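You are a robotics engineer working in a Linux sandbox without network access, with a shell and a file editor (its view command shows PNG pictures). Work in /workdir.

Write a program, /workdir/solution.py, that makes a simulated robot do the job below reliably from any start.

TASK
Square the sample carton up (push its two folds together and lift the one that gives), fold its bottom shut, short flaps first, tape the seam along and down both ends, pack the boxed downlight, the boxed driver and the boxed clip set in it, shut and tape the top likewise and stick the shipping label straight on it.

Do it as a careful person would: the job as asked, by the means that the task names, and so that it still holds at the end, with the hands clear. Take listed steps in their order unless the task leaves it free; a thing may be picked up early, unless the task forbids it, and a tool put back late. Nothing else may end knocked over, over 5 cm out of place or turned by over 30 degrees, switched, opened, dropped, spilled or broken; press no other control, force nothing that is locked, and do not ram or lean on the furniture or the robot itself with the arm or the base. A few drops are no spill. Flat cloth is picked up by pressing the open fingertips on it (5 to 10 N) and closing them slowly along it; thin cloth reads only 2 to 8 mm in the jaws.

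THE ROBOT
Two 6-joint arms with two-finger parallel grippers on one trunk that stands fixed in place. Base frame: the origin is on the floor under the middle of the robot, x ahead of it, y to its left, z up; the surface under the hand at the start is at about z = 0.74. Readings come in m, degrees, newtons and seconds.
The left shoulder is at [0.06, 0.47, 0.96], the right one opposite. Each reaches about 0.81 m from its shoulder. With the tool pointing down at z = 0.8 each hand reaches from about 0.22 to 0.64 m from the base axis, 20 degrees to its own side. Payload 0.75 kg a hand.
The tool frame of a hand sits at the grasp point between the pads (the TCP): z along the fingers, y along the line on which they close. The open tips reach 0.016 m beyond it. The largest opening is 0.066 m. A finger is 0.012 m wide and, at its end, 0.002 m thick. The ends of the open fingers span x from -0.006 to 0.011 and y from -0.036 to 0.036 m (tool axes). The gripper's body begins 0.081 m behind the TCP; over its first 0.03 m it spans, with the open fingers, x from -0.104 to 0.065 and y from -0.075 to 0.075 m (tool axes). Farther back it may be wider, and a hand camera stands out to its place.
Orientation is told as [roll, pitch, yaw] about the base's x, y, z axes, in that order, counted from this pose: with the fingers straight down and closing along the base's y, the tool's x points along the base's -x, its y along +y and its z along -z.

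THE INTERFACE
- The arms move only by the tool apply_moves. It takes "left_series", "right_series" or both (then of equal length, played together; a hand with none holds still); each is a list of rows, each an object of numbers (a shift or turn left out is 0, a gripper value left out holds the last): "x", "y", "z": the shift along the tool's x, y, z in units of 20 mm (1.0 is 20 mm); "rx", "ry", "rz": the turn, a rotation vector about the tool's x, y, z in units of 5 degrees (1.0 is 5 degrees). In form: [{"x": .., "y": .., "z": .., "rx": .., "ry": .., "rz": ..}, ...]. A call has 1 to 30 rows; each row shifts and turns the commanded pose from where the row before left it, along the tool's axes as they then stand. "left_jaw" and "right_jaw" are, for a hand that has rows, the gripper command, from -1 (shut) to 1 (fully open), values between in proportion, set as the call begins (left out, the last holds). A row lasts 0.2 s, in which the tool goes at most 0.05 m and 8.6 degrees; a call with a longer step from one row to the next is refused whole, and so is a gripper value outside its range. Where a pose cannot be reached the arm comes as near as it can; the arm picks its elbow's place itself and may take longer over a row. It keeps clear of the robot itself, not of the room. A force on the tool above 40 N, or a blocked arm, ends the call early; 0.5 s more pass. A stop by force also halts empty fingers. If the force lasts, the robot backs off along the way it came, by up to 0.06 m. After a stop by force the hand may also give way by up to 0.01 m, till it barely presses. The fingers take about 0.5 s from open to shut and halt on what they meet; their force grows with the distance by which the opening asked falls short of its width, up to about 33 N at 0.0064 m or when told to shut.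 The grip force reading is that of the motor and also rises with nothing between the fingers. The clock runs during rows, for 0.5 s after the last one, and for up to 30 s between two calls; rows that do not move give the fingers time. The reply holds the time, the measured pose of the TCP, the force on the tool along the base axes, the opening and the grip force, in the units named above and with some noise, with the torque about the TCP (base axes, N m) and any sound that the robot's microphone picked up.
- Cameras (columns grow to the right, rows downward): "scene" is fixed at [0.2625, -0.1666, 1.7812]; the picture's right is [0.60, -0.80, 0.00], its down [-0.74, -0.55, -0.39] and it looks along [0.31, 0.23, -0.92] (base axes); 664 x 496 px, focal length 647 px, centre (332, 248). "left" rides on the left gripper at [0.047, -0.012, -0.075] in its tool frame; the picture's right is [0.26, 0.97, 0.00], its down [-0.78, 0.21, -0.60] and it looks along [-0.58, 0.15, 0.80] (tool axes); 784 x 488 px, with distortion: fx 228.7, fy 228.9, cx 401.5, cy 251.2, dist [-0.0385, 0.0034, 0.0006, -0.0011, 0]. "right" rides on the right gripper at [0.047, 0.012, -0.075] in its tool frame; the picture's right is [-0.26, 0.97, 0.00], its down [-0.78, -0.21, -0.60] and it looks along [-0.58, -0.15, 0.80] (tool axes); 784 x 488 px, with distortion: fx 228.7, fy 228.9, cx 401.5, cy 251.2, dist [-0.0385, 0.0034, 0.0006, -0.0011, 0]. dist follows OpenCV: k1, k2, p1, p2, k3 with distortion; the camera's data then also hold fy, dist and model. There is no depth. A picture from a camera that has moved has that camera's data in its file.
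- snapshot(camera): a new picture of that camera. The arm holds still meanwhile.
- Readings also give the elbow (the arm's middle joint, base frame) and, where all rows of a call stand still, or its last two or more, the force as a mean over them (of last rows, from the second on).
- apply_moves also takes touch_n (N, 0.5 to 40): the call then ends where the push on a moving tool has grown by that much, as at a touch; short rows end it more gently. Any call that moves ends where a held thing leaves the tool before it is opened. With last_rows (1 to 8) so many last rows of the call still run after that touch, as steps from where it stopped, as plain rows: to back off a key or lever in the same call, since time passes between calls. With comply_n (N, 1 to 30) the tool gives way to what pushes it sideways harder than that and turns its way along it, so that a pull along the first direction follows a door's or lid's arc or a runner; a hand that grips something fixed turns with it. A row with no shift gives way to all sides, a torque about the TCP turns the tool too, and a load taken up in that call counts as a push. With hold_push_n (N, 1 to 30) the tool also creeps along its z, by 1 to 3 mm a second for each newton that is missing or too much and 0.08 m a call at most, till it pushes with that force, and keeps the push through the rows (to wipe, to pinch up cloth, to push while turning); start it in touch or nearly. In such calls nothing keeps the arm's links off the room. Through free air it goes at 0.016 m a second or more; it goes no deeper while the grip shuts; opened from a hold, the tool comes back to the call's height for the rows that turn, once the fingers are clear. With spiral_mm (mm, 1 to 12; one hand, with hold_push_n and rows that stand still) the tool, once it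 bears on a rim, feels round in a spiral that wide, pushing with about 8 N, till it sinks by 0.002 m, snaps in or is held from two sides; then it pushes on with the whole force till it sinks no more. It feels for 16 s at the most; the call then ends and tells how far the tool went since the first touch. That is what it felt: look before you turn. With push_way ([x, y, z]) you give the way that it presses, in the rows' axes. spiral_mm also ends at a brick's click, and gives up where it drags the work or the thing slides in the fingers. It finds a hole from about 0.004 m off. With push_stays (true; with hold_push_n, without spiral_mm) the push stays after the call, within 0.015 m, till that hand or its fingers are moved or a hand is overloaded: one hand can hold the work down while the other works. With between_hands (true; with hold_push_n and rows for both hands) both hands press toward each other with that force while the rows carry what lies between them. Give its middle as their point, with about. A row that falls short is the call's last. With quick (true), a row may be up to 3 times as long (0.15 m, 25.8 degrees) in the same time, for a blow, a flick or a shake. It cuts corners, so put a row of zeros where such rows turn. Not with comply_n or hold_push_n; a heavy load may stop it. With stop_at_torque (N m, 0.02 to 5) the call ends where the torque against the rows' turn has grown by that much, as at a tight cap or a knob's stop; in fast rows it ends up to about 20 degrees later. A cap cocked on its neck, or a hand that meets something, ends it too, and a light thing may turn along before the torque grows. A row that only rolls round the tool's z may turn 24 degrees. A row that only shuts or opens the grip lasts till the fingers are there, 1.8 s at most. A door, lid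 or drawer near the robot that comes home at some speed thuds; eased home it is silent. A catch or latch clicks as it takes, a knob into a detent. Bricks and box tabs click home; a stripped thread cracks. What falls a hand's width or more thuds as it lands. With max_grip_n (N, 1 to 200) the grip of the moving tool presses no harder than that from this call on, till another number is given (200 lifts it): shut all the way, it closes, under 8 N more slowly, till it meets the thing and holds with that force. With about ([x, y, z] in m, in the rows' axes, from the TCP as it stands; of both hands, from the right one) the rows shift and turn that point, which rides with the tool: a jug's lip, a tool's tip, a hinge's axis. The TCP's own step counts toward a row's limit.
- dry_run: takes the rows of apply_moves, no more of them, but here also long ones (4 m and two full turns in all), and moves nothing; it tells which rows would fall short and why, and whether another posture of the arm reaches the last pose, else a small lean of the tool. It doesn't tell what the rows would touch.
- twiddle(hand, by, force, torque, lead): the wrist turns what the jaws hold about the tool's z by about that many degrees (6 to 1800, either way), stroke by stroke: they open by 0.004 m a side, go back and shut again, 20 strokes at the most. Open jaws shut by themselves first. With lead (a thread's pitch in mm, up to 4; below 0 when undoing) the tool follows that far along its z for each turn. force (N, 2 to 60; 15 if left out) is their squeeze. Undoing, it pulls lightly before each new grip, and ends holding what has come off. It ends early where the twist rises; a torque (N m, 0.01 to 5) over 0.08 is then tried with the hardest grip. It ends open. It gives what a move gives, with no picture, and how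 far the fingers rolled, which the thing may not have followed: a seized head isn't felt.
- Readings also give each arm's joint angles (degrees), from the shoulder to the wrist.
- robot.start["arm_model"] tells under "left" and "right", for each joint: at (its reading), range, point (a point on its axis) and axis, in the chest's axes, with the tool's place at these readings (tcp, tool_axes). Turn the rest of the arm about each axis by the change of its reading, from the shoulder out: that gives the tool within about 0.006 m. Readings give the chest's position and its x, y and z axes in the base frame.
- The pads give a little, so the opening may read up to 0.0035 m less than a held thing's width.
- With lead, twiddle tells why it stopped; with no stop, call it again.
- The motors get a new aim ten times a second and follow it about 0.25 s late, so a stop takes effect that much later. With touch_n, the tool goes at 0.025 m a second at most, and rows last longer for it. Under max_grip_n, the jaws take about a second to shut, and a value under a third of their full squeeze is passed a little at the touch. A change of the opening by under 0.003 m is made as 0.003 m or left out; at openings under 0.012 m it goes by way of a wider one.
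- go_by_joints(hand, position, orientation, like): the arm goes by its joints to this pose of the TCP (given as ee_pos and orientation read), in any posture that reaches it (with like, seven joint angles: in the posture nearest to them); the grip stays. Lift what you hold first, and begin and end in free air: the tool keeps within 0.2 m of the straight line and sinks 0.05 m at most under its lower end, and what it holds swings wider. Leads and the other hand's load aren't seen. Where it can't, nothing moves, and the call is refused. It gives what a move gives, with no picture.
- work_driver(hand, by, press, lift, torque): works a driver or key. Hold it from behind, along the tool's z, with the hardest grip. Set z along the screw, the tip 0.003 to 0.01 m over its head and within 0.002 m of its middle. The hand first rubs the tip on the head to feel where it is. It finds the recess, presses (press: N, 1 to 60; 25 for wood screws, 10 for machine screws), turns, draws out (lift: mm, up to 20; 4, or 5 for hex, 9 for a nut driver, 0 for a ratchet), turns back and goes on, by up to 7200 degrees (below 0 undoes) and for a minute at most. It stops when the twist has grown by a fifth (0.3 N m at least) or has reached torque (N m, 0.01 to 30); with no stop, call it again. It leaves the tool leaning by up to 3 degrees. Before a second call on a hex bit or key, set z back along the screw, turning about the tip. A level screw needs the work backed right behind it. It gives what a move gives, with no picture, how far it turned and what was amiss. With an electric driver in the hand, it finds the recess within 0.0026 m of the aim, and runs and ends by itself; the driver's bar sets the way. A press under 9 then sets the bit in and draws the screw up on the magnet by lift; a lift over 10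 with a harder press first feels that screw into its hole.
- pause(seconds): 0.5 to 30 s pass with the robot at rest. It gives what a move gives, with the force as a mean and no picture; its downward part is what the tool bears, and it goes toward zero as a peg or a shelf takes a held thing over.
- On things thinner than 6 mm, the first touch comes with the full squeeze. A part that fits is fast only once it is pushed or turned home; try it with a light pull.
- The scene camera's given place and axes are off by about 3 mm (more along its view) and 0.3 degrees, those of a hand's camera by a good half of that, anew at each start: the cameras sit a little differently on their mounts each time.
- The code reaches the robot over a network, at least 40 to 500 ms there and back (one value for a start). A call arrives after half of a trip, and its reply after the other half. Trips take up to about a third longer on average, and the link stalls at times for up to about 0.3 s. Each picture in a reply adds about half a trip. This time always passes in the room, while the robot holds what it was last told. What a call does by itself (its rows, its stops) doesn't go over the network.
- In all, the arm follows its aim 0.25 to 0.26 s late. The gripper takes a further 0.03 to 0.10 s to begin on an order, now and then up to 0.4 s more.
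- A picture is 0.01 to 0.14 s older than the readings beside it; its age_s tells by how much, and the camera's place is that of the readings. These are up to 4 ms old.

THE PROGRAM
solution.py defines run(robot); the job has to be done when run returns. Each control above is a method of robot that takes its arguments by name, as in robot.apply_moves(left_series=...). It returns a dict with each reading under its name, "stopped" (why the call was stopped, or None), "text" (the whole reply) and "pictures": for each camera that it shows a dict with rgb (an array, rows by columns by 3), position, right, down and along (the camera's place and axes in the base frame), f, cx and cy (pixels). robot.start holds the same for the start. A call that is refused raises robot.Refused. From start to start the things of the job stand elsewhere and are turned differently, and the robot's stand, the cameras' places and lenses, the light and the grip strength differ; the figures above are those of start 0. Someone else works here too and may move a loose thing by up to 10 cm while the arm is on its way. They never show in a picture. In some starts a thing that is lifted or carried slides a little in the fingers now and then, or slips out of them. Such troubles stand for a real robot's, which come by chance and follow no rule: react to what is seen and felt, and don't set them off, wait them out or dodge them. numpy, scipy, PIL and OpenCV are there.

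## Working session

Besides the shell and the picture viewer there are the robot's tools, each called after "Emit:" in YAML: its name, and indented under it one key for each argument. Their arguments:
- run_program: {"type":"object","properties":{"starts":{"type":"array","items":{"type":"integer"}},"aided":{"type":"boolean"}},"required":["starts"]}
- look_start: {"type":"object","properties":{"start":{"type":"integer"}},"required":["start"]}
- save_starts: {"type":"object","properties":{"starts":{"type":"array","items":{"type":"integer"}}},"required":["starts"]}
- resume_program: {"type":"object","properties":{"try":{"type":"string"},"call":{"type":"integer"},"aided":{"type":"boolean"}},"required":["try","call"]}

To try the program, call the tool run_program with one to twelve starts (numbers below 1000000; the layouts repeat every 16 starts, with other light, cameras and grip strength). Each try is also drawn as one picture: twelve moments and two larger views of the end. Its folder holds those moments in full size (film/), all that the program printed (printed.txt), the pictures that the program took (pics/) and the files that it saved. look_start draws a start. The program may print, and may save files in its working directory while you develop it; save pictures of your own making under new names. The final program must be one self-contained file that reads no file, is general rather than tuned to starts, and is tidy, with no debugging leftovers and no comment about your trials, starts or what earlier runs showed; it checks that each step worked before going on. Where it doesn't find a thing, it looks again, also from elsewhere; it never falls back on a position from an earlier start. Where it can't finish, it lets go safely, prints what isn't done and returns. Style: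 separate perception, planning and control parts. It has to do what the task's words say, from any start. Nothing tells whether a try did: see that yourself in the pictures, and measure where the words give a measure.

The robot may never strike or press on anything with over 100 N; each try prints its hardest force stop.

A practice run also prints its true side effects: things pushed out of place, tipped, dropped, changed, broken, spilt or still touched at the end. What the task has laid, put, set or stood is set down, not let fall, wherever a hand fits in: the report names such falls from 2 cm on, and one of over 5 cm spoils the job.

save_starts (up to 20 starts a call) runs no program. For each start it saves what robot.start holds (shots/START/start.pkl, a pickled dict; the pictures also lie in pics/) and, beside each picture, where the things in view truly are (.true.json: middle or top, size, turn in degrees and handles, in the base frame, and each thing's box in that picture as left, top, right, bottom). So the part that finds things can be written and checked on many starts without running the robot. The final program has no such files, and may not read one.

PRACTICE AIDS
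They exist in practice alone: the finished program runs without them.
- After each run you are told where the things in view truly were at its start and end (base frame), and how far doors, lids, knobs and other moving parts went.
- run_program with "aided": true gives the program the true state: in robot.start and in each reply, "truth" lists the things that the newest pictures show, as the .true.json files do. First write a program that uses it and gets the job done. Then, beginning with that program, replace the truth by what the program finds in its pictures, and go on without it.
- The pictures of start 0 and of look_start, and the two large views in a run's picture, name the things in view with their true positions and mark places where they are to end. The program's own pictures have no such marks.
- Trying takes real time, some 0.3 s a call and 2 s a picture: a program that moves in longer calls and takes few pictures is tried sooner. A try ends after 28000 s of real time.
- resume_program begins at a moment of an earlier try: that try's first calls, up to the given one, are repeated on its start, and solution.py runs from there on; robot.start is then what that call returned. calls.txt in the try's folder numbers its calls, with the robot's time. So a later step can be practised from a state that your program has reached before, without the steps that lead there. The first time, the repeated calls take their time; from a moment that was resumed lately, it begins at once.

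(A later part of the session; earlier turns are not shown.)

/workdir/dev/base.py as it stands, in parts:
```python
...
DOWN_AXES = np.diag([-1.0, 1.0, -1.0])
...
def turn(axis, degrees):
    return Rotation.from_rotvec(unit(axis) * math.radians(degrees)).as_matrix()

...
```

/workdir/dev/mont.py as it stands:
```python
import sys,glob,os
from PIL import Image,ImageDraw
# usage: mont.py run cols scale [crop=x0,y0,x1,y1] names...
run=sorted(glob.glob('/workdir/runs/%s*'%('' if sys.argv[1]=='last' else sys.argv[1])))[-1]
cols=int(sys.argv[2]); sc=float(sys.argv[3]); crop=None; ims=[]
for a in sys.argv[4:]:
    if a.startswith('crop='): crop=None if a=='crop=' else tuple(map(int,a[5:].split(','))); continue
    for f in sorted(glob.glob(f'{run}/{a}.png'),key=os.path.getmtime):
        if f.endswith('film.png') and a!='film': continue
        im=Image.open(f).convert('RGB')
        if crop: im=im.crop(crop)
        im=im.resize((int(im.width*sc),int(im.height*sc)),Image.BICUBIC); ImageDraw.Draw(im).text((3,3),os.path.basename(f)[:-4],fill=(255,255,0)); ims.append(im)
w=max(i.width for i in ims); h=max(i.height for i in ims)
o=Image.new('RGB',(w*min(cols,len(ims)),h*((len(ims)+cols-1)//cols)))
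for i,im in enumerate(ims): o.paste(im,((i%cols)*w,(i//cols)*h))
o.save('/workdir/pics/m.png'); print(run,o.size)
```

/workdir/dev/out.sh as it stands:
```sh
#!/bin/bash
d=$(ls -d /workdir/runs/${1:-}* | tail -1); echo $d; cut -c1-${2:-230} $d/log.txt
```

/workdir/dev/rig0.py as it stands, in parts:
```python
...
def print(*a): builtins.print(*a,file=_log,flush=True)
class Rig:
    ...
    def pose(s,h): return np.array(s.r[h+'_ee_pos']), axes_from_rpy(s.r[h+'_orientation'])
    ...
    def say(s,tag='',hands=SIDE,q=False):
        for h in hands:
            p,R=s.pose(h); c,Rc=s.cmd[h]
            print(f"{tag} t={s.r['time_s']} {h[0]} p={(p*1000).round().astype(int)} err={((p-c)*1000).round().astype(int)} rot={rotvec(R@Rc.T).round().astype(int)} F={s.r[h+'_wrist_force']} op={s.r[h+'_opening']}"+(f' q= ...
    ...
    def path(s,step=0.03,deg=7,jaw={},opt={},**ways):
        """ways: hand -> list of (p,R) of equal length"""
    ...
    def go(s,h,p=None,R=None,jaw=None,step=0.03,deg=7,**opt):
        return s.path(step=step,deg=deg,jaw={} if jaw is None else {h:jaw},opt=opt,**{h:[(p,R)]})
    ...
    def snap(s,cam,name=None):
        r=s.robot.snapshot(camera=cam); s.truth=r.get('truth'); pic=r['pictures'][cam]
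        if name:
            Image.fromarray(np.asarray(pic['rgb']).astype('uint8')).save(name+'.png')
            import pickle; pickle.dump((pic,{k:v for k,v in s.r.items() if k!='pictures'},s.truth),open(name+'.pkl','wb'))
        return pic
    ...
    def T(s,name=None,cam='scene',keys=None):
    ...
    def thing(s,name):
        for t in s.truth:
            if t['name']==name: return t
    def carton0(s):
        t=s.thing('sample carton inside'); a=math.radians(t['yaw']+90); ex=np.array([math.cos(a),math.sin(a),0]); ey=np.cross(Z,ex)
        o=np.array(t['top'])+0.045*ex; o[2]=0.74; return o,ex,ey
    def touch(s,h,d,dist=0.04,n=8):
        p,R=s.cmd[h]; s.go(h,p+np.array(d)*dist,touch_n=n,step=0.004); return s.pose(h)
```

View /workdir/pics/m.png

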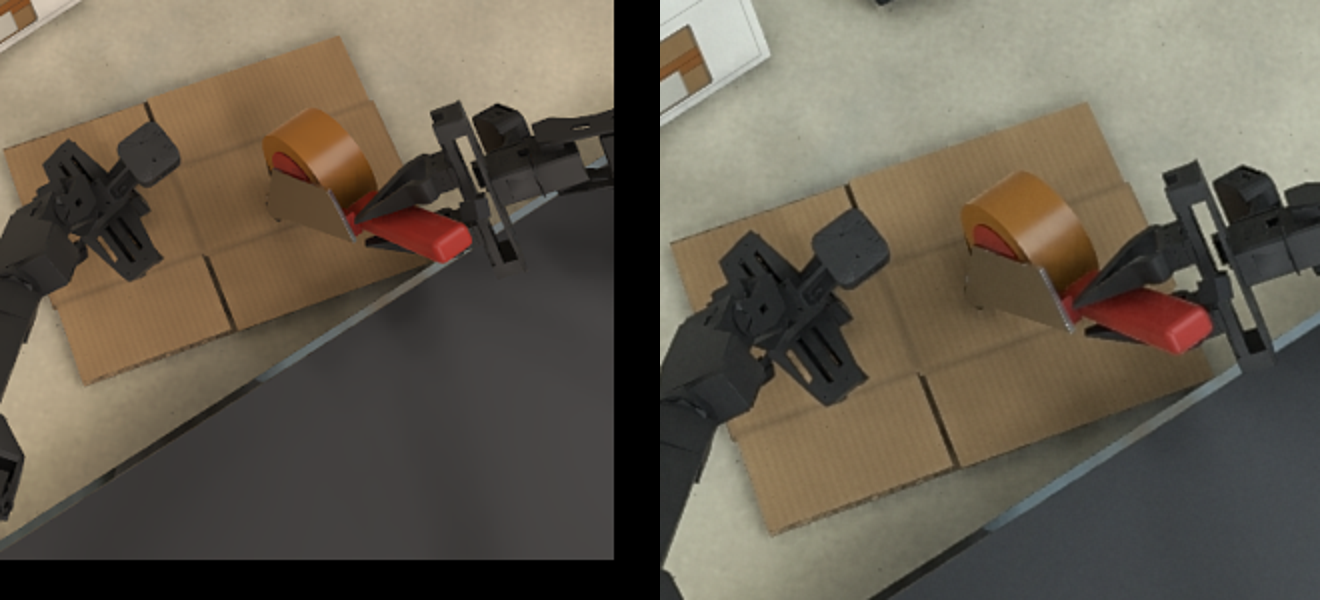

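```bash
cd /workdir; cat > solution.py <<'E'
import sys; sys.path.insert(0,'/workdir/dev')
from rig0 import *
ROLLER=np.array([0.1425,-0.0515,0])
def run(robot):
    g=Rig(robot); D=DOWN_AXES
    Rg=turn(Y,-30)@D; pg=np.array([-0.064,-0.015,-0.010])
    def rel(tag):
        g.snap('left',tag); t=g.thing('red tape gun'); p,R=g.pose('right')
        G=R@Rg.T; 
        if t: print(tag,'centre off',((np.array(t['centre'])-(p-G@pg))@G*1000).round(),'handle off',((np.array(t['handles'][0])-(p+G@(np.array([-0.094,-0.017,0])-pg)))@G*1000).round(),t['yaw'],t['tilt'],[x for x in g.truth if 'tape' in x['name'] and 'gun' not in x['name']],'roller',(1000*(p+G@(ROLLER-pg))).round())
        g.say(tag,['right'])
    def gun(P,phi):
        G=turn(Y,phi)@np.column_stack([X,Z,-Y]); return P+G@(pg-ROLLER),G@Rg
    g.go('left',g.cmd['left'][0]+Z*0.04,jaw=1)
    g.go('left',np.array([0.40,-0.03,0.79]),turn(Z,-90)@turn(Y,-15)@D); g.touch('left',-Z); g.go('left',g.cmd['left'][0]-Z*0.004); g.say('l',['left'],q=True)
    P=np.array([0.44,-0.13,0.79])
    g.go('right',*gun(P,60)); rel('a')
    g.touch('right',-Z,0.05,6); rel('b')
    p,R=g.cmd['right']; g.go('right',p-Z*0.010); rel('b2')
    for i in range(3):
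        g.go('right',g.cmd['right'][0]-X*0.03,step=0.008); rel('c%d'%i)
    g.snap('scene','s1')
    g.go('right',g.cmd['right'][0]+np.array([-0.02,0,0.04]),step=0.008); rel('d')
E
```

```text
(no output)
```

Emit:
resume_program:
  try: "014_start11"
  call: 15
  aided: true

```text
start 11: the program ran to its end; ended at 41 s after 19 calls; force stops 0; side effects: order gun is still touched; picture: runs/016_start11/film.png
truly, at the start (base frame, m): sample carton middle [0.378, 0.009, 0.742], turned -102.0 degrees; boxed downlight middle [0.495, 0.324, 0.761], turned -60.0 degrees; sample carton inside top [0.334, 0.018, 0.828], turned -102.0 degrees; boxed driver middle [0.305, 0.422, 0.756], turned 6.0 degrees; boxed clip set middle [0.321, 0.292, 0.755], turned -37.0 degrees; shipping label middle [0.66, -0.255, 0.815], turned -91.0 degrees; sample carton back wall middle [0.343, -0.158, 0.752], turned to 178.0 degrees (shut 90.0, open 0.0); sample carton back bottom flap middle [0.251, -0.138, 0.752], turned to 0.0 degrees (shut 90.0, open 0.0); sample carton left wall middle [0.385, 0.043, 0.749], turned to 2.0 degrees (shut 90.0, open 0.0); sample carton back top flap middle [0.434, -0.177, 0.752], turned to 0.0 degrees (shut 90.0, open 0.0); sample carton front bottom flap middle [0.286, 0.028, 0.742], turned to 0.0 degrees (shut 90.0, open 0.0); sample carton left bottom flap middle [0.297, 0.062, 0.749], turned to 0.0 degrees (shut 90.0, open 0.0); sample carton front top flap middle [0.469, -0.011, 0.742], turned to 0.0 degrees (shut 90.0, open 0.0); sample carton left top flap middle [0.473, 0.024, 0.749], turned to 0.0 degrees (shut 90.0, open 0.0); leaflet middle [0.727, 0.136, 0.873], turned -86.0 degrees; red tape gun middle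 [0.428, -0.428, 0.769], turned -16.0 degrees
truly, at the end (base frame, m): boxed downlight middle [0.495, 0.324, 0.761], turned -60.0 degrees; sample carton inside top [0.333, 0.026, 0.828], turned -102.0 degrees; boxed driver middle [0.305, 0.422, 0.756], turned 6.0 degrees; boxed clip set middle [0.321, 0.292, 0.755], turned -37.0 degrees; shipping label middle [0.66, -0.255, 0.815], turned -91.0 degrees; sample carton front top flap middle [0.468, -0.003, 0.742], turned to 0.0 degrees (shut 90.0, open 0.0); sample carton left wall middle [0.384, 0.051, 0.749], turned to 2.0 degrees (shut 90.0, open 0.0); red tape gun middle [0.308, -0.139, 0.93], turned 1.0 degrees; sample carton left top flap middle [0.472, 0.032, 0.748], turned to 0.3 degrees (shut 90.0, open 0.0); sample carton front bottom flap middle [0.285, 0.036, 0.742], turned to 0.0 degrees (shut 90.0, open 0.0); sample carton back wall middle [0.341, -0.149, 0.752], turned to 178.0 degrees (shut 90.0, open 0.0); sample carton left bottom flap middle [0.296, 0.07, 0.749], turned to 0.0 degrees (shut 90.0, open 0.0); sample carton back top flap middle [0.433, -0.169, 0.751], turned to 0.4 degrees (shut 90.0, open 0.0); sample carton back bottom flap middle [0.25, -0.13, 0.752], turned to 0.0 degrees (shut 90.0, open 0.0); leaflet middle [0.727, 0.136, 0.873], turned -86.0 degrees; label feeder middle [0.686, -0.256, 0.777], turned -91.0 degrees
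truly, parts that move: sample carton back wall turns from 90 (shut) to 0 (open) degrees: 178 at the start, 178 to 178 on the way, 178 at the end; sample carton back bottom flap turns from 90 (shut) to 0 (open) degrees: 0 at the start, 0 to 0 on the way, 0 at the end; sample carton left wall turns from 90 (shut) to 0 (open) degrees: 2 at the start, 2 to 2 on the way, 2 at the end; sample carton back top flap turns from 90 (shut) to 0 (open) degrees: 0 at the start, 0 to 0.5 on the way, 0.4 at the end; sample carton front bottom flap turns from 90 (shut) to 0 (open) degrees: 0 at the start, 0 to 0 on the way, 0 at the end; sample carton left bottom flap turns from 90 (shut) to 0 (open) degrees: 0 at the start, 0 to 0 on the way, 0 at the end; sample carton front top flap turns from 90 (shut) to 0 (open) degrees: 0 at the start, 0 to 0 on the way, 0 at the end; sample carton left top flap turns from 90 (shut) to 0 (open) degrees: 0 at the start, 0 to 0.3 on the way, 0.3 at the end
```

```bash
cd /workdir; dev/out.sh; python3 dev/mont.py last 3 1.3 crop=220,130,620,380 a b2 c0 c2 d s1
```

```text
/workdir/runs/016_start11
l t=29.2 l p=[404 -27 771] err=[4 3 4] rot=[0 0 1] F=[-2.2, 1.6, 1.7] op=0.0659 q=[ 52  57  55  10  57 -42] 
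a centre off [ 1. -1.  1.] handle off [ 2. -3.  4.] 0.0 89 [] roller [ 441. -137.  777.]
a t=30.2 r p=[ 372 -123  975] err=[  4  -3 -12] rot=[-1  1  0] F=[5.3, 2.4, -6.3] op=0.0218 
b centre off [ 0. -2.  3.] handle off [ 1. -5.  4.] -1.0 88 [] roller [ 444. -134.  764.]
b t=32.8 r p=[ 372 -123  961] err=[ 3 -3  0] rot=[0 0 0] F=[-0.1, 0.0, 0.7] op=0.0218 
b2 centre off [ 1. -2.  3.] handle off [ 1. -5.  4.] -1.0 89 [] roller [ 449. -132.  764.]
b2 t=33.9 r p=[ 374 -122  960] err=[ 5 -2  9] rot=[ 0 -1 -1] F=[-1.6, -1.6, 5.2] op=0.0218 
c0 centre off [-2.  1.  3.] handle off [ 2. -8.  4.] 0.0 90 [] roller [ 422. -134.  758.]
c0 t=35.6 r p=[ 347 -123  954] err=[ 9 -3  4] rot=[ 0 -1 -1] F=[4.1, 1.7, 0.8] op=0.022 
c1 centre off [-1.  0.  3.] handle off [ 1. -9.  5.] 1.0 90 [] roller [ 392. -133.  758.]
c1 t=37.3 r p=[ 317 -122  954] err=[ 8 -2  4] rot=[ 0 -1 -1] F=[4.1, 1.6, 1.7] op=0.022 
c2 centre off [-1. -0.  3.] handle off [  2. -10.   5.] 1.0 90 [] roller [ 363. -133.  759.]
c2 t=39.0 r p=[ 288 -122  955] err=[ 9 -2  4] rot=[ 0 -1 -1] F=[4.3, 3.0, 1.2] op=0.022 
d centre off [ 1. -0.  2.] handle off [ 3. -6.  6.] 1.0 90 [] roller [ 332. -141.  782.]
d t=41.3 r p=[ 264 -125  980] err=[  5  -5 -11] rot=[-1  1 -1] F=[2.7, 1.4, -6.0] op=0.0218 
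/workdir/runs/016_start11 (1560, 650)
```

View /workdir/pics/m.png

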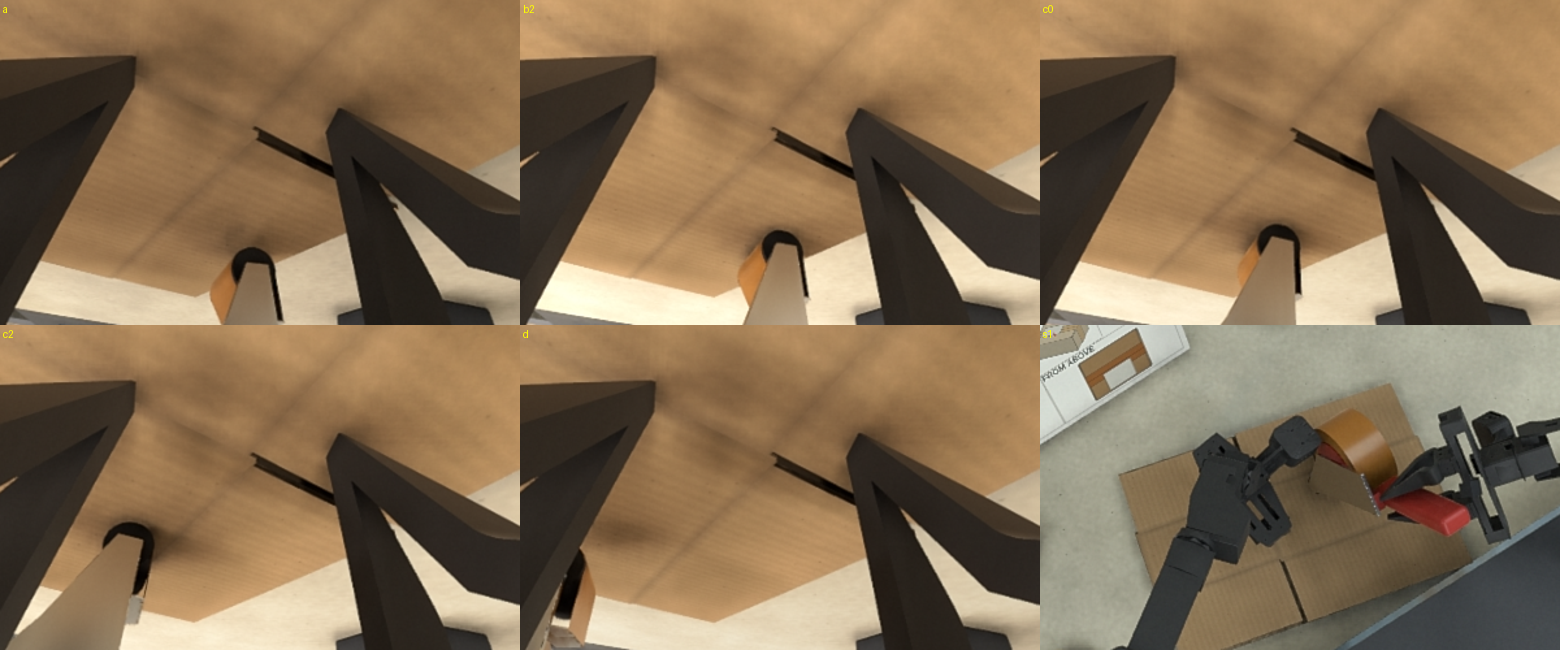

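```bash
cd /workdir
cat > solution.py <<'E'
import sys; sys.path.insert(0,'/workdir/dev')
from rig0 import *
sind=lambda a:math.sin(math.radians(a)); cosd=lambda a:math.cos(math.radians(a))
def run(robot):
    g=Rig(robot); D=DOWN_AXES
    o,ex,ey=g.carton0(); F=np.column_stack([ex,ey,Z])
    tip=np.array([0,0,0.015])
    def P(y,z,t,tip=tip): R=F@turn(X,t)@D; return (o+ey*y+Z*z-R@tip,R)
    tz=lambda h,tip=tip:(g.pose(h)[0]+g.pose(h)[1]@tip-o)@F
    lw=lambda:max(t['now'] for t in g.truth if t['name'][-9:]=='left wall')
    tl,tr=-40,0
    g.path(jaw={'left':-1,'right':-1},left=[P(0.132,0.15,tl),P(0.132,0.025,tl)],right=[P(-0.31,0.15,tr),P(-0.31,0.025,tr)])
    g.touch('left',-Z); zl=tz('left')[2]
    g.touch('right',-Z); zr=tz('right')[2]; print(tz('left'),tz('right'))
    g.path(step=0.004,left=[P(0.132,zl,tl),P(0.128,zl-0.002,tl),P(0.120,zl-0.002,tl)],right=[P(-0.308,zr+0.008,tr),P(-0.295,zr+0.003,tr),P(-0.275,zr+0.003,tr)]); g.say('b'); g.T('b')
    for yl,y,z,t in ((0.115,-0.268,0.02,0),(0.11,-0.262,0.04,0),(0.11,-0.258,0.04,0),(0.11,-0.258,0.04,10),(0.11,-0.258,0.04,20),(0.11,-0.258,0.04,30),(0.11,-0.258,0.04,40),(0.11,-0.25,0.04,40),(0.11,-0.25,0.04,20),(0.11,-0.25,0.04,0)):
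        g.path(step=0.004,deg=3,left=[P(yl,zl-0.002,tl)]*2,right=[P(y,z,t)]*2); g.say('y%.3f t%d'%(y,t)); g.T('y%d_%d'%(-y*1000,t))
        if lw()>25: break
    print(tz('left'),tz('right'))
E
```

```text
(no output)
```

Emit:
run_program:
  starts: [11]
  aided: true

```text
start 11: the program ran to its end; ended at 32 s after 25 calls; force stops 0; side effects: order is still touched; order back is still touched; picture: runs/017_start11/film.png
truly, at the start (base frame, m): sample carton middle [0.378, 0.009, 0.742], turned -102.0 degrees; boxed downlight middle [0.495, 0.324, 0.761], turned -60.0 degrees; sample carton inside top [0.334, 0.018, 0.828], turned -102.0 degrees; boxed driver middle [0.305, 0.422, 0.756], turned 6.0 degrees; boxed clip set middle [0.321, 0.292, 0.755], turned -37.0 degrees; shipping label middle [0.66, -0.255, 0.815], turned -91.0 degrees; sample carton back wall middle [0.343, -0.158, 0.752], turned to 178.0 degrees (shut 90.0, open 0.0); sample carton back bottom flap middle [0.251, -0.138, 0.752], turned to 0.0 degrees (shut 90.0, open 0.0); sample carton left wall middle [0.385, 0.043, 0.749], turned to 2.0 degrees (shut 90.0, open 0.0); sample carton back top flap middle [0.434, -0.177, 0.752], turned to 0.0 degrees (shut 90.0, open 0.0); sample carton front bottom flap middle [0.286, 0.028, 0.742], turned to 0.0 degrees (shut 90.0, open 0.0); sample carton left bottom flap middle [0.297, 0.062, 0.749], turned to 0.0 degrees (shut 90.0, open 0.0); sample carton front top flap middle [0.469, -0.011, 0.742], turned to 0.0 degrees (shut 90.0, open 0.0); sample carton left top flap middle [0.473, 0.024, 0.749], turned to 0.0 degrees (shut 90.0, open 0.0); leaflet middle [0.727, 0.136, 0.873], turned -86.0 degrees; red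 tape gun middle [0.428, -0.428, 0.769], turned -16.0 degrees
truly, at the end (base frame, m): sample carton middle [0.384, 0.018, 0.752], turned -102.0 degrees; boxed downlight middle [0.495, 0.324, 0.761], turned -60.0 degrees; sample carton inside top [0.342, 0.031, 0.839], turned -102.0 degrees; boxed driver middle [0.305, 0.422, 0.756], turned 6.0 degrees; boxed clip set middle [0.321, 0.292, 0.755], turned -37.0 degrees; shipping label middle [0.66, -0.255, 0.815], turned -91.0 degrees; sample carton left wall middle [0.391, 0.053, 0.758], turned to 2.0 degrees (shut 90.0, open 0.0); sample carton back wall middle [0.349, -0.148, 0.77], turned to 178.0 degrees (shut 90.0, open 0.0); sample carton left bottom flap middle [0.303, 0.071, 0.759], turned to 0.0 degrees (shut 90.0, open 0.0); sample carton left top flap middle [0.479, 0.035, 0.757], turned to 0.0 degrees (shut 90.0, open 0.0); sample carton back top flap middle [0.441, -0.167, 0.769], turned to 0.0 degrees (shut 90.0, open 0.0); sample carton back bottom flap middle [0.258, -0.128, 0.771], turned to 0.0 degrees (shut 90.0, open 0.0); sample carton front bottom flap middle [0.292, 0.037, 0.753], turned to -0.0 degrees (shut 90.0, open 0.0); sample carton front top flap middle [0.476, -0.001, 0.751], turned to -0.0 degrees (shut 90.0, open 0.0); red tape gun middle [0.428, -0.428, 0.769], turned -16.0 degrees; leaflet middle [0.727, 0.136, 0.873], turned -86.0 degrees
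truly, parts that move: sample carton back wall turns from 90 (shut) to 0 (open) degrees: 178 at the start, 178 to 178 on the way, 178 at the end; sample carton back bottom flap turns from 90 (shut) to 0 (open) degrees: 0 at the start, 0 to 0 on the way, 0 at the end; sample carton left wall turns from 90 (shut) to 0 (open) degrees: 2 at the start, 2 to 2 on the way, 2 at the end; sample carton back top flap turns from 90 (shut) to 0 (open) degrees: 0 at the start, 0 to 0 on the way, 0 at the end; sample carton front bottom flap turns from 90 (shut) to 0 (open) degrees: 0 at the start, 0 to 0 on the way, -0 at the end; sample carton left bottom flap turns from 90 (shut) to 0 (open) degrees: 0 at the start, 0 to 0 on the way, 0 at the end; sample carton front top flap turns from 90 (shut) to 0 (open) degrees: 0 at the start, 0 to 0 on the way, -0 at the end; sample carton left top flap turns from 90 (shut) to 0 (open) degrees: 0 at the start, 0 to 0 on the way, 0 at the end
```

```bash
cd /workdir; dev/out.sh
```

```text
/workdir/runs/017_start11
[-0.00220943  0.1294598   0.00226025] [ 0.00406033 -0.30211232  0.00130532]
b t=11.5 l p=[410 145 754] err=[ 5 10  2] rot=[0 0 1] F=[-3.2, 9.7, 5.5] op=0.0 
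b t=11.5 r p=[ 321 -272  758] err=[  0 -12  -1] rot=[-1  1 -1] F=[-7.3, -13.8, 7.2] op=0.0 
  T b bw=178.0 lw=2.0 ~in[0.338, 0.025, 0.831] yaw -102.0
y-0.268 t0 t=13.5 l p=[410 145 754] err=[ 6 15  2] rot=[0 0 1] F=[-6.3, 13.1, 8.8] op=0.0 
y-0.268 t0 t=13.5 r p=[ 319 -271  763] err=[ -3 -18 -12] rot=[-2  2 -1] F=[-2.8, -11.2, -4.1] op=0.0 
  T y268_0 bw=178.0 lw=2.0 ~in[0.339, 0.026, 0.833] yaw -103.0
y-0.262 t0 t=15.8 l p=[410 145 754] err=[ 7 20  2] rot=[0 0 1] F=[-9.3, 17.9, 11.3] op=0.0 
y-0.262 t0 t=15.8 r p=[ 321 -271  781] err=[ -3 -23 -14] rot=[-2  2 -2] F=[-3.4, -14.6, -3.4] op=0.0 
  T y262_0 bw=178.0 lw=2.0 ~in[0.34, 0.03, 0.838] yaw -102.0
y-0.258 t0 t=17.3 l p=[410 145 754] err=[ 7 20  2] rot=[0 0 1] F=[-8.9, 19.0, 11.5] op=0.0 
y-0.258 t0 t=17.3 r p=[ 322 -271  782] err=[ -3 -27 -13] rot=[-3  2 -2] F=[-5.8, -19.4, -2.1] op=0.0 
  T y258_0 bw=178.0 lw=2.0 ~in[0.341, 0.03, 0.839] yaw -102.0
y-0.258 t10 t=19.1 l p=[410 145 753] err=[ 7 20  2] rot=[0 0 1] F=[-8.2, 18.8, 11.6] op=0.0 
y-0.258 t10 t=19.1 r p=[ 321 -271  779] err=[ -2 -25 -15] rot=[-3  3 -1] F=[0.8, -19.0, -2.7] op=0.0 
  T y258_10 bw=178.0 lw=2.0 ~in[0.341, 0.03, 0.838] yaw -102.0
y-0.258 t20 t=21.0 l p=[410 146 753] err=[ 7 20  2] rot=[0 0 1] F=[-8.1, 19.7, 12.1] op=0.0 
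y-0.258 t20 t=21.0 r p=[ 324 -269  780] err=[  1 -20 -15] rot=[-1  2 -1] F=[-0.4, -21.6, -0.9] op=0.0 
  T y258_20 bw=178.0 lw=2.0 ~in[0.341, 0.03, 0.838] yaw -102.0
y-0.258 t30 t=22.9 l p=[410 145 753] err=[ 8 20  2] rot=[0 0 1] F=[-8.5, 18.8, 11.2] op=0.0 
y-0.258 t30 t=22.9 r p=[ 330 -268  783] err=[  7 -17 -10] rot=[-2  0 -2] F=[-1.8, -18.6, 0.5] op=0.0 
  T y258_30 bw=178.0 lw=2.0 ~in[0.342, 0.03, 0.839] yaw -101.0
y-0.258 t40 t=24.8 l p=[410 145 753] err=[ 8 20  2] rot=[0 0 1] F=[-8.4, 20.0, 13.0] op=0.0 
y-0.258 t40 t=24.8 r p=[ 332 -269  786] err=[ 10 -16  -6] rot=[-2  0 -3] F=[-3.0, -18.5, 2.7] op=0.0 
  T y258_40 bw=178.0 lw=2.0 ~in[0.342, 0.031, 0.839] yaw -101.0
y-0.250 t40 t=26.4 l p=[410 146 753] err=[ 8 20  2] rot=[0 0 1] F=[-7.9, 19.2, 13.4] op=0.0 
y-0.250 t40 t=26.4 r p=[ 331 -269  783] err=[  7 -24  -8] rot=[-2  0 -3] F=[-7.1, -23.8, 2.6] op=0.0 
  T y250_40 bw=178.0 lw=2.0 ~in[0.342, 0.03, 0.839] yaw -102.0
y-0.250 t20 t=28.9 l p=[410 146 753] err=[ 8 20  2] rot=[0 0 1] F=[-8.5, 17.9, 12.6] op=0.0 
y-0.250 t20 t=28.9 r p=[ 323 -269  777] err=[ -2 -28 -17] rot=[-2  2 -2] F=[-6.4, -23.6, -3.8] op=0.0 
  T y250_20 bw=178.0 lw=2.0 ~in[0.34, 0.03, 0.837] yaw -102.0
y-0.250 t0 t=31.4 l p=[410 146 753] err=[ 8 20  2] rot=[0 0 1] F=[-9.2, 19.3, 11.8] op=0.0 
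y-0.250 t0 t=31.4 r p=[ 326 -272  785] err=[  0 -36 -10] rot=[-3  2 -2] F=[-9.7, -27.8, 1.8] op=0.0 
  T y250_0 bw=178.0 lw=2.0 ~in[0.342, 0.031, 0.839] yaw -102.0
[0.00337618 0.13103752 0.00185916] [ 0.00740819 -0.28604288  0.03023311]
```

```bash
cd /workdir; dev/out.sh 011 170; dev/out.sh 010 170 | tail -22; cat runs/010_start11/solution.py | tail -18
```

```text
/workdir/runs/011_start11
[-0.00144295  0.13344031  0.00236476] [ 0.00383489 -0.30221974  0.00114174]
b t=11.0 l p=[406 141 753] err=[1 6 3] rot=[0 0 0] F=[-3.3, 7.0, 4.9] op=0.0 
b t=11.0 r p=[ 319 -277  759] err=[ 0 -6  0] rot=[ 0  0 -1] F=[-5.5, -9.8, 3.9] op=0.0 
  T b bw=178.0 lw=2.0 ~in[0.335, 0.02, 0.831] yaw -102.0
y-0.278 t=13.3 r p=[ 320 -276  758] err=[  0 -11  -2] rot=[ 0  1 -1] F=[-5.7, -13.0, 5.3] op=0.0 
  T y278 bw=178.0 lw=2.0 ~in[0.336, 0.021, 0.832] yaw -102.0
y-0.274 t=15.3 r p=[ 318 -275  764] err=[ -3 -14 -11] rot=[-1  2 -1] F=[-2.4, -10.4, -4.5] op=0.0 
  T y274 bw=178.0 lw=2.0 ~in[0.337, 0.023, 0.834] yaw -102.0
y-0.271 t=17.8 r p=[ 318 -274  783] err=[ -3 -17 -12] rot=[-2  2 -1] F=[-2.0, -12.4, -4.1] op=0.0 
  T y271 bw=178.0 lw=2.0 ~in[0.338, 0.027, 0.839] yaw -102.0
y-0.265 t=20.2 r p=[ 321 -273  802] err=[ -2 -21 -13] rot=[-2  2 -1] F=[-4.1, -15.1, -3.3] op=0.0 
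  T y265 bw=178.0 lw=2.0 ~in[0.34, 0.031, 0.845] yaw -102.0
y-0.258 t=22.2 r p=[ 323 -271  810] err=[ -1 -26 -15] rot=[-3  2 -2] F=[-3.3, -18.6, -2.6] op=0.0 
  T y258 bw=178.0 lw=2.0 ~in[0.341, 0.034, 0.847] yaw -102.0
y-0.250 t=24.3 r p=[ 326 -268  819] err=[  0 -32 -16] rot=[-3  2 -2] F=[-4.4, -21.0, -0.6] op=0.0 
  T y250 bw=178.0 lw=2.0 ~in[0.343, 0.037, 0.849] yaw -102.0
y-0.240 t=26.3 r p=[ 331 -266  828] err=[  3 -39 -17] rot=[-4  3 -2] F=[-6.0, -26.6, -0.2] op=0.0 
  T y240 bw=178.0 lw=2.0 ~in[0.347, 0.041, 0.852] yaw -101.0
y-0.230 t=28.5 r p=[ 336 -263  837] err=[  6 -46 -18] rot=[-5  2 -3] F=[-6.3, -30.7, 1.2] op=0.0 
  T y230 bw=178.0 lw=2.0 ~in[0.35, 0.044, 0.854] yaw -101.0
y-0.220 t=30.5 r p=[ 340 -237  859] err=[  8 -30  -6] rot=[-3  1 -2] F=[-8.4, -22.9, 11.2] op=0.0 
  T y220 bw=141.6 ft=1.2 lw=38.4 ~in[0.344, 0.027, 0.832] yaw -101.0
[0.00484312 0.13447295 0.00210992] [ 0.01376941 -0.24805081  0.10430009]
d t=18.1 l p=[409 126 756] err=[ 6 -2  4] rot=[ 0 -1  0] F=[1.2, 0.3, 0.8] op=0.0 
d t=18.1 r p=[ 338 -188  868] err=[ 1 -3 -2] rot=[ 0  0 -1] F=[-3.3, -3.9, 0.3] op=0.0661 
  T d bb=0 bt=0 bw=178 fb=0 ft=0 lb=0 lt=0 lw=2 ~in[0.344, 0.047, 0.867] yaw -102.0
e t=20.3 l p=[414 136 754] err=[9 1 3] rot=[ 0 -1  1] F=[2.1, 2.3, 3.2] op=0.0 
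e t=20.3 r p=[ 349 -172  875] err=[  7 -12  -1] rot=[ 0  0 -1] F=[-5.8, -13.7, 5.2] op=0.0661 
  T e bb=0 bt=0 bw=178 fb=0 ft=0 lb=0 lt=0 lw=2 ~in[0.351, 0.061, 0.87] yaw -101.0
top75 t=23.2 l p=[421 148 754] err=[16 12  2] rot=[0 0 2] F=[1.2, 11.8, 6.8] op=0.0 
top75 t=23.2 r p=[ 376 -151  904] err=[ 24 -33   3] rot=[-1 -1 -3] F=[-9.3, -31.3, 14.0] op=0.0661 
  T top75 bb=0 bt=0 bw=178 fb=0 ft=0 lb=0 lt=0 lw=2 ~in[0.362, 0.08, 0.875] yaw -99.0
  T rel75 bb=0 bt=0 bw=178 fb=0 ft=0 lb=0 lt=0 lw=2 ~in[0.351, 0.05, 0.864] yaw -103.0
STOPPED stopped in row 23 (right hand): the force on the tool passed its limit at 45 N (the readings are from after the stop); the commanded pose is now the measured one
top95 t=33.7 l p=[425 153 753] err=[20 17  1] rot=[ 0 -1  3] F=[-0.2, 1.1, 2.4] op=0.0 
top95 t=33.7 r p=[ 373 -116  924] err=[19 -9 20] rot=[ 1 -2 -2] F=[1.7, -2.0, 4.7] op=0.0661 
  T top95 bb=0 bt=0 bw=149 fb=0 ft=0 lb=0 lt=0 lw=31 rb=-0 rt=-0 ~in[0.366, 0.068, 0.866] yaw -100.0
  T rel95 bb=0 bt=0 bw=163 fb=0 ft=0 lb=0 lt=0 lw=17 ~in[0.362, 0.051, 0.85] yaw -101.0
  T rel bb=0 bt=0 bw=163 fb=0 ft=0 lb=0 lt=0 lw=17 ~in[0.362, 0.05, 0.85] yaw -101.0
  T free bb=0 bt=0 bw=167 fb=0 ft=-0 lb=0 lt=0 lw=13 rb=-0 rt=-0 ~in[0.377, 0.151, 0.869] yaw -99.0
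top120 t=62.8 l p=[444 279 849] err=[12 16 -2] rot=[0 0 2] F=[4.6, -1.2, -3.1] op=0.0 
top120 t=62.8 r p=[394 -32 904] err=[ 22 -13  20] rot=[ 1 -2 -2] F=[-3.3, -6.1, 0.5] op=0.0661 
  T top120 bb=0 bt=0 bw=164 fb=0 ft=-0 lb=0 lt=0 lw=16 rb=-0 ~in[0.384, 0.184, 0.868] yaw -100.0
  T rel120 bb=0 bt=0 bw=177 fb=0 ft=-0 lb=0 lt=0 lw=3 ~in[0.375, 0.143, 0.828] yaw -101.0
  T rel bb=0 bt=0 bw=177 fb=0 ft=-0 lb=0 lt=0 lw=3 ~in[0.375, 0.143, 0.828] yaw -101.0
    g.touch('left',-Z); zl=tz('left')[2]
    g.touch('right',-Z); zr=tz('right',low)[2]; print(tz('left'),tz('right',low))
    g.path(step=0.004,left=[P(0.135,zl+0.006,-15),P(0.118,zl,-15),P(0.115,zl-0.002,-15)],right=[Q(-0.308,zr+0.010),Q(-0.295,zr+0.005),Q(-0.272,zr+0.005)]); g.say('b'); g.T('b')
    g.path(step=0.006,left=[P(0.112,zl-0.001,-30)],right=[Q(-0.258,0.08)]); g.say('c'); g.T('c')
    g.path(step=0.004,left=[P(0.112,zl-0.001,-42)],right=[Q(-0.22,0.10)]); g.say('d'); g.T('d')
    def V(a,up=0,back=0):
        h=0.17*sind(a)+0.004; y=-0.12-0.17*cosd(a)+0.033*min(cosd(a)/sind(a),0.577)
        return Q(y+0.004-back,h-0.033-0.004+up)
    g.path(step=0.004,left=[P(0.12,zl-0.001,-42)],right=[V(55)]); g.say('e'); g.T('e')
    for top in (75,95):
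        g.path(step=0.006,right=[V(a) for a in range(55,top+1,5)]); g.say('top%d'%top); g.T('top%d'%top)
        g.path(step=0.006,right=[V(a,0.02,0.01) for a in range(top,39,-5)]); g.T('rel%d'%top)
    robot.pause(seconds=10); g.T('rel')
    g.path(step=0.006,right=[V(a) for a in range(55,96,5)])
    g.go('left',*P(0.25,0.1,-42)); g.T('free')
    g.path(step=0.006,right=[V(a) for a in range(100,121,5)]); g.say('top120'); g.T('top120')
    g.path(step=0.006,right=[V(a,0.02,0.02) for a in range(115,69,-5)]); g.T('rel120')
    robot.pause(seconds=20); g.T('rel')
```

```bash
cd /workdir; cat > solution.py <<'E'
import sys; sys.path.insert(0,'/workdir/dev')
from rig0 import *
sind=lambda a:math.sin(math.radians(a)); cosd=lambda a:math.cos(math.radians(a))
def run(robot):
    g=Rig(robot); D=DOWN_AXES
    o,ex,ey=g.carton0(); F=np.column_stack([ex,ey,Z])
    tip=np.array([0,0,0.015])
    def P(y,z,t,tip=tip): R=F@turn(X,t)@D; return (o+ey*y+Z*z-R@tip,R)
    tz=lambda h,tip=tip:(g.pose(h)[0]+g.pose(h)[1]@tip-o)@F
    lw=lambda:max(t['now'] for t in g.truth if t['name'][-9:]=='left wall')
    tl,tr=-20,17
    g.path(jaw={'left':-1,'right':-1},left=[P(0.132,0.15,tl),P(0.132,0.025,tl)],right=[P(-0.31,0.15,tr),P(-0.31,0.025,tr)])
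    g.touch('left',-Z); zl=tz('left')[2]
    g.touch('right',-Z); zr=tz('right')[2]; print(tz('left'),tz('right'))
    g.path(step=0.004,left=[P(0.132,zl,tl),P(0.128,zl-0.002,tl),P(0.120,zl-0.002,tl)],right=[P(-0.308,zr+0.008,tr),P(-0.295,zr+0.003,tr),P(-0.275,zr+0.003,tr)]); g.say('b'); g.T('b')
    g.path(step=0.004,left=[P(0.115,zl-0.002,tl)],right=[P(-0.272,0.04,tr)])
    for i in range(9):
        yl=0.115-0.003*i; y=-0.272+0.004*i
        g.path(step=0.004,deg=3,left=[P(yl,zl-0.002,tl)]*2,right=[P(y,0.04,tr)]*2); g.say('y%.3f'%y); g.T('y%d'%(-y*1000))
        if lw()>15: break
    print(tz('left'),tz('right'))
    g.snap('left','l'); g.snap('right','r')
E
```

```text
(no output)
```

Emit:
run_program:
  starts: [11]
  aided: true

```text
start 11: the program ran to its end; ended at 29 s after 26 calls; force stops 1, the hardest at 40 N; side effects: order is still touched; order back is still touched; order left is still touched; picture: runs/018_start11/film.png
truly, at the start (base frame, m): sample carton middle [0.378, 0.009, 0.742], turned -102.0 degrees; boxed downlight middle [0.495, 0.324, 0.761], turned -60.0 degrees; sample carton inside top [0.334, 0.018, 0.828], turned -102.0 degrees; boxed driver middle [0.305, 0.422, 0.756], turned 6.0 degrees; boxed clip set middle [0.321, 0.292, 0.755], turned -37.0 degrees; shipping label middle [0.66, -0.255, 0.815], turned -91.0 degrees; sample carton back wall middle [0.343, -0.158, 0.752], turned to 178.0 degrees (shut 90.0, open 0.0); sample carton back bottom flap middle [0.251, -0.138, 0.752], turned to 0.0 degrees (shut 90.0, open 0.0); sample carton left wall middle [0.385, 0.043, 0.749], turned to 2.0 degrees (shut 90.0, open 0.0); sample carton back top flap middle [0.434, -0.177, 0.752], turned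 to 0.0 degrees (shut 90.0, open 0.0); sample carton front bottom flap middle [0.286, 0.028, 0.742], turned to 0.0 degrees (shut 90.0, open 0.0); sample carton left bottom flap middle [0.297, 0.062, 0.749], turned to 0.0 degrees (shut 90.0, open 0.0); sample carton front top flap middle [0.469, -0.011, 0.742], turned to 0.0 degrees (shut 90.0, open 0.0); sample carton left top flap middle [0.473, 0.024, 0.749], turned to 0.0 degrees (shut 90.0, open 0.0); leaflet middle [0.727, 0.136, 0.873], turned -86.0 degrees; red tape gun middle [0.428, -0.428, 0.769], turned -16.0 degrees
truly, at the end (base frame, m): sample carton middle [0.384, 0.016, 0.743], turned -102.0 degrees; boxed downlight middle [0.495, 0.324, 0.761], turned -60.0 degrees; sample carton inside top [0.34, 0.025, 0.829], turned -102.0 degrees; boxed clip set middle [0.321, 0.292, 0.755], turned -37.0 degrees; shipping label middle [0.66, -0.255, 0.815], turned -91.0 degrees; sample carton left wall middle [0.392, 0.052, 0.761], turned to 9.6 degrees (shut 90.0, open 0.0); sample carton right wall middle [0.34, -0.183, 0.755], turned to 9.6 degrees (shut 90.0, open 0.0); sample carton left top flap middle [0.48, 0.033, 0.761], turned to 0.0 degrees (shut 90.0, open 0.0); sample carton back wall middle [0.348, -0.148, 0.774], turned to 170.4 degrees (shut 90.0, open 0.0); sample carton right bottom flap middle [0.253, -0.164, 0.755], turned to -0.0 degrees (shut 90.0, open 0.0); sample carton left bottom flap middle [0.304, 0.071, 0.761], turned to 0.0 degrees (shut 90.0, open 0.0); sample carton front top flap middle [0.476, -0.003, 0.743], turned to 0.5 degrees (shut 90.0, open 0.0); sample carton back top flap middle [0.44, -0.167, 0.774], turned to 0.0 degrees (shut 90.0, open 0.0); sample carton back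 bottom flap middle [0.257, -0.128, 0.774], turned to 0.0 degrees (shut 90.0, open 0.0); sample carton front bottom flap middle [0.292, 0.036, 0.743], turned to 0.0 degrees (shut 90.0, open 0.0); red tape gun middle [0.428, -0.428, 0.769], turned -16.0 degrees
truly, parts that move: sample carton back wall turns from 90 (shut) to 0 (open) degrees: 178 at the start, 169 to 178 on the way, 170.4 at the end; sample carton back bottom flap turns from 90 (shut) to 0 (open) degrees: 0 at the start, 0 to 0 on the way, 0 at the end; sample carton left wall turns from 90 (shut) to 0 (open) degrees: 2 at the start, 2 to 11 on the way, 9.6 at the end; sample carton back top flap turns from 90 (shut) to 0 (open) degrees: 0 at the start, 0 to 0 on the way, 0 at the end; sample carton front bottom flap turns from 90 (shut) to 0 (open) degrees: 0 at the start, 0 to 0 on the way, 0 at the end; sample carton left bottom flap turns from 90 (shut) to 0 (open) degrees: 0 at the start, 0 to 0 on the way, 0 at the end; sample carton front top flap turns from 90 (shut) to 0 (open) degrees: 0 at the start, 0 to 0.5 on the way, 0.5 at the end; sample carton left top flap turns from 90 (shut) to 0 (open) degrees: 0 at the start, 0 to 0 on the way, 0 at the end
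```

```bash
cd /workdir; dev/out.sh | cut -c1-110
```

```text
/workdir/runs/018_start11
[0.00152036 0.13001963 0.0014957 ] [ 0.00148931 -0.3039457   0.00233415]
b t=11.5 l p=[411 139 756] err=[7 8 2] rot=[0 0 0] F=[-2.0, 8.3, 4.1] op=0.0 
b t=11.5 r p=[ 321 -271  759] err=[ 1 -7 -1] rot=[ 0  0 -1] F=[-5.6, -11.8, 5.4] op=0.0 
  T b bw=178.0 lw=2.0 ~in[0.338, 0.024, 0.829] yaw -102.0
y-0.272 t=15.1 l p=[412 140 756] err=[ 9 13  2] rot=[1 0 1] F=[-6.6, 12.8, 7.4] op=0.0 
y-0.272 t=15.1 r p=[ 318 -271  785] err=[-3 -9 -9] rot=[ 0  1 -1] F=[-2.2, -8.7, -3.5] op=0.0 
  T y272 bw=178.0 lw=2.0 ~in[0.339, 0.03, 0.837] yaw -103.0
y-0.268 t=16.5 l p=[412 140 756] err=[10 16  2] rot=[1 0 1] F=[-9.4, 16.9, 10.6] op=0.0 
y-0.268 t=16.5 r p=[ 318 -271  785] err=[ -3 -13  -9] rot=[-1  1 -1] F=[-4.8, -13.7, -2.7] op=0.0 
  T y268 bw=178.0 lw=2.0 ~in[0.339, 0.03, 0.837] yaw -102.0
y-0.264 t=18.0 l p=[412 140 756] err=[10 19  2] rot=[1 0 1] F=[-12.3, 19.4, 12.8] op=0.0 
y-0.264 t=18.0 r p=[ 319 -271  786] err=[ -3 -17  -9] rot=[-1  1 -1] F=[-6.8, -17.9, 0.6] op=0.0 
  T y264 bw=178.0 lw=2.0 ~in[0.34, 0.03, 0.837] yaw -102.0
y-0.260 t=19.2 l p=[412 140 756] err=[11 22  2] rot=[1 0 1] F=[-11.8, 21.3, 14.8] op=0.0 
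y-0.260 t=19.2 r p=[ 320 -271  786] err=[ -3 -21  -8] rot=[-1  1 -1] F=[-9.3, -23.4, 2.3] op=0.0 
  T y260 bw=178.0 lw=2.0 ~in[0.34, 0.03, 0.838] yaw -102.0
y-0.256 t=20.7 l p=[412 139 756] err=[12 25  2] rot=[1 1 1] F=[-13.3, 24.2, 16.1] op=0.0 
y-0.256 t=20.7 r p=[ 322 -271  786] err=[ -2 -25  -9] rot=[-1  2 -2] F=[-9.1, -24.3, 3.9] op=0.0 
  T y256 bw=169.0 lw=11.0 ~in[0.339, 0.024, 0.83] yaw -102.0
y-0.252 t=22.2 l p=[412 140 756] err=[12 28  2] rot=[1 1 1] F=[-13.8, 25.6, 17.9] op=0.0 
y-0.252 t=22.2 r p=[ 322 -271  784] err=[ -3 -29 -10] rot=[-1  2 -2] F=[-11.1, -28.9, 4.2] op=0.0 
  T y252 bw=169.4 lw=10.6 ~in[0.339, 0.024, 0.829] yaw -102.0
y-0.248 t=23.4 l p=[412 140 756] err=[13 31  2] rot=[2 1 1] F=[-14.5, 27.1, 18.7] op=0.0 
y-0.248 t=23.4 r p=[ 322 -271  783] err=[ -3 -33 -11] rot=[-2  2 -2] F=[-11.9, -32.8, 4.5] op=0.0 
  T y248 bw=169.7 lw=10.3 ~in[0.339, 0.024, 0.829] yaw -102.0
STOPPED stopped in row 3 (left hand): the force on the tool passed its limit at 40 N (the readings are from af
y-0.244 t=25.0 l p=[414 140 756] err=[0 0 0] rot=[0 0 0] F=[0.6, -0.4, 1.7] op=0.0 
y-0.244 t=25.0 r p=[ 324 -272  781] err=[0 0 0] rot=[0 0 0] F=[1.4, -0.4, 1.0] op=0.0 
  T y244 bw=173.7 lw=6.3 ~in[0.341, 0.026, 0.832] yaw -102.0
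y-0.240 t=28.5 l p=[414 140 756] err=[16 38  2] rot=[2 1 2] F=[-12.9, 30.5, 21.0] op=0.0 
y-0.240 t=28.5 r p=[ 322 -270  781] err=[ -5 -40 -13] rot=[-3  3 -2] F=[-12.7, -35.0, 6.7] op=0.0 
  T y240 bw=170.4 lw=9.6 ~in[0.34, 0.025, 0.829] yaw -102.0
[0.0078865  0.13175024 0.00144715] [ 0.00313219 -0.28108499  0.02660612]
```

```bash
cd /workdir
cat > solution.py <<'E'
import sys; sys.path.insert(0,'/workdir/dev')
from rig0 import *
def run(robot):
    g=Rig(robot); D=DOWN_AXES
    tip=np.array([0,0,0.015])
    lw=lambda:max(t['now'] for t in g.truth if t['name'][-9:]=='left wall')
    o0,_,_=g.carton0()
    for tl,tr in ((-10,17),(-20,17),(-30,17),(-20,5),(-20,28),(-10,28),(-30,28),(-30,5),(0,17),(-25,40),(-25,22),(-15,12)):
        o,ex,ey=g.carton0(); F=np.column_stack([ex,ey,Z])
        def P(y,z,t,tip=tip): R=F@turn(X,t)@D; return (o+ey*y+Z*z-R@tip,R)
        tz=lambda h,tip=tip:(g.pose(h)[0]+g.pose(h)[1]@tip-o)@F
        if g.pose('left')[0][2]>0.9: g.path(jaw={'left':-1,'right':-1},left=[P(0.132,0.15,tl)],right=[P(-0.31,0.15,tr)])
        g.path(left=[P(0.132,0.025,tl)],right=[P(-0.312,0.025,tr)])
        g.touch('left',-Z); zl=tz('left')[2]
        g.touch('right',-Z); zr=tz('right')[2]
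        g.path(step=0.004,left=[P(0.132,zl+0.006,tl),P(0.110,zl+0.003,tl),P(0.110,zl-0.002,tl)],right=[P(-0.312,zr+0.008,tr)]*3)
        g.path(step=0.004,left=[P(0.108,zl-0.002,tl)]*2,right=[P(-0.305,zr+0.003,tr),P(-0.287,zr+0.003,tr)])
        g.path(step=0.004,left=[P(0.106,zl-0.002,tl)],right=[P(-0.284,0.04,tr)])
        f=None
        for i in range(11):
            yl=0.106-0.002*i; y=-0.284+0.003*i
            g.path(step=0.004,deg=3,left=[P(yl,zl-0.002,tl)]*2,right=[P(y,0.04,tr)]*2); g.snap('scene')
            f=(np.array(g.r['left_wrist_force'])@ey).round(),(np.array(g.r['right_wrist_force'])@ey).round()
            if lw()>4 or max(np.abs(f))>32: break
        print(tl,tr,'step',i,'F',f,'lw',lw(),(1000*tz('left')).round(),(1000*tz('right')).round(),g.thing('sample carton inside')['top'])
        g.path(step=0.006,left=[P(0.112,zl,tl),P(0.118,zl,tl),P(0.135,0.025,tl)],right=[P(-0.29,0.012,tr),P(-0.31,0.012,tr),P(-0.315,0.025,tr)]); g.snap('scene')
E
```

```text
(no output)
```

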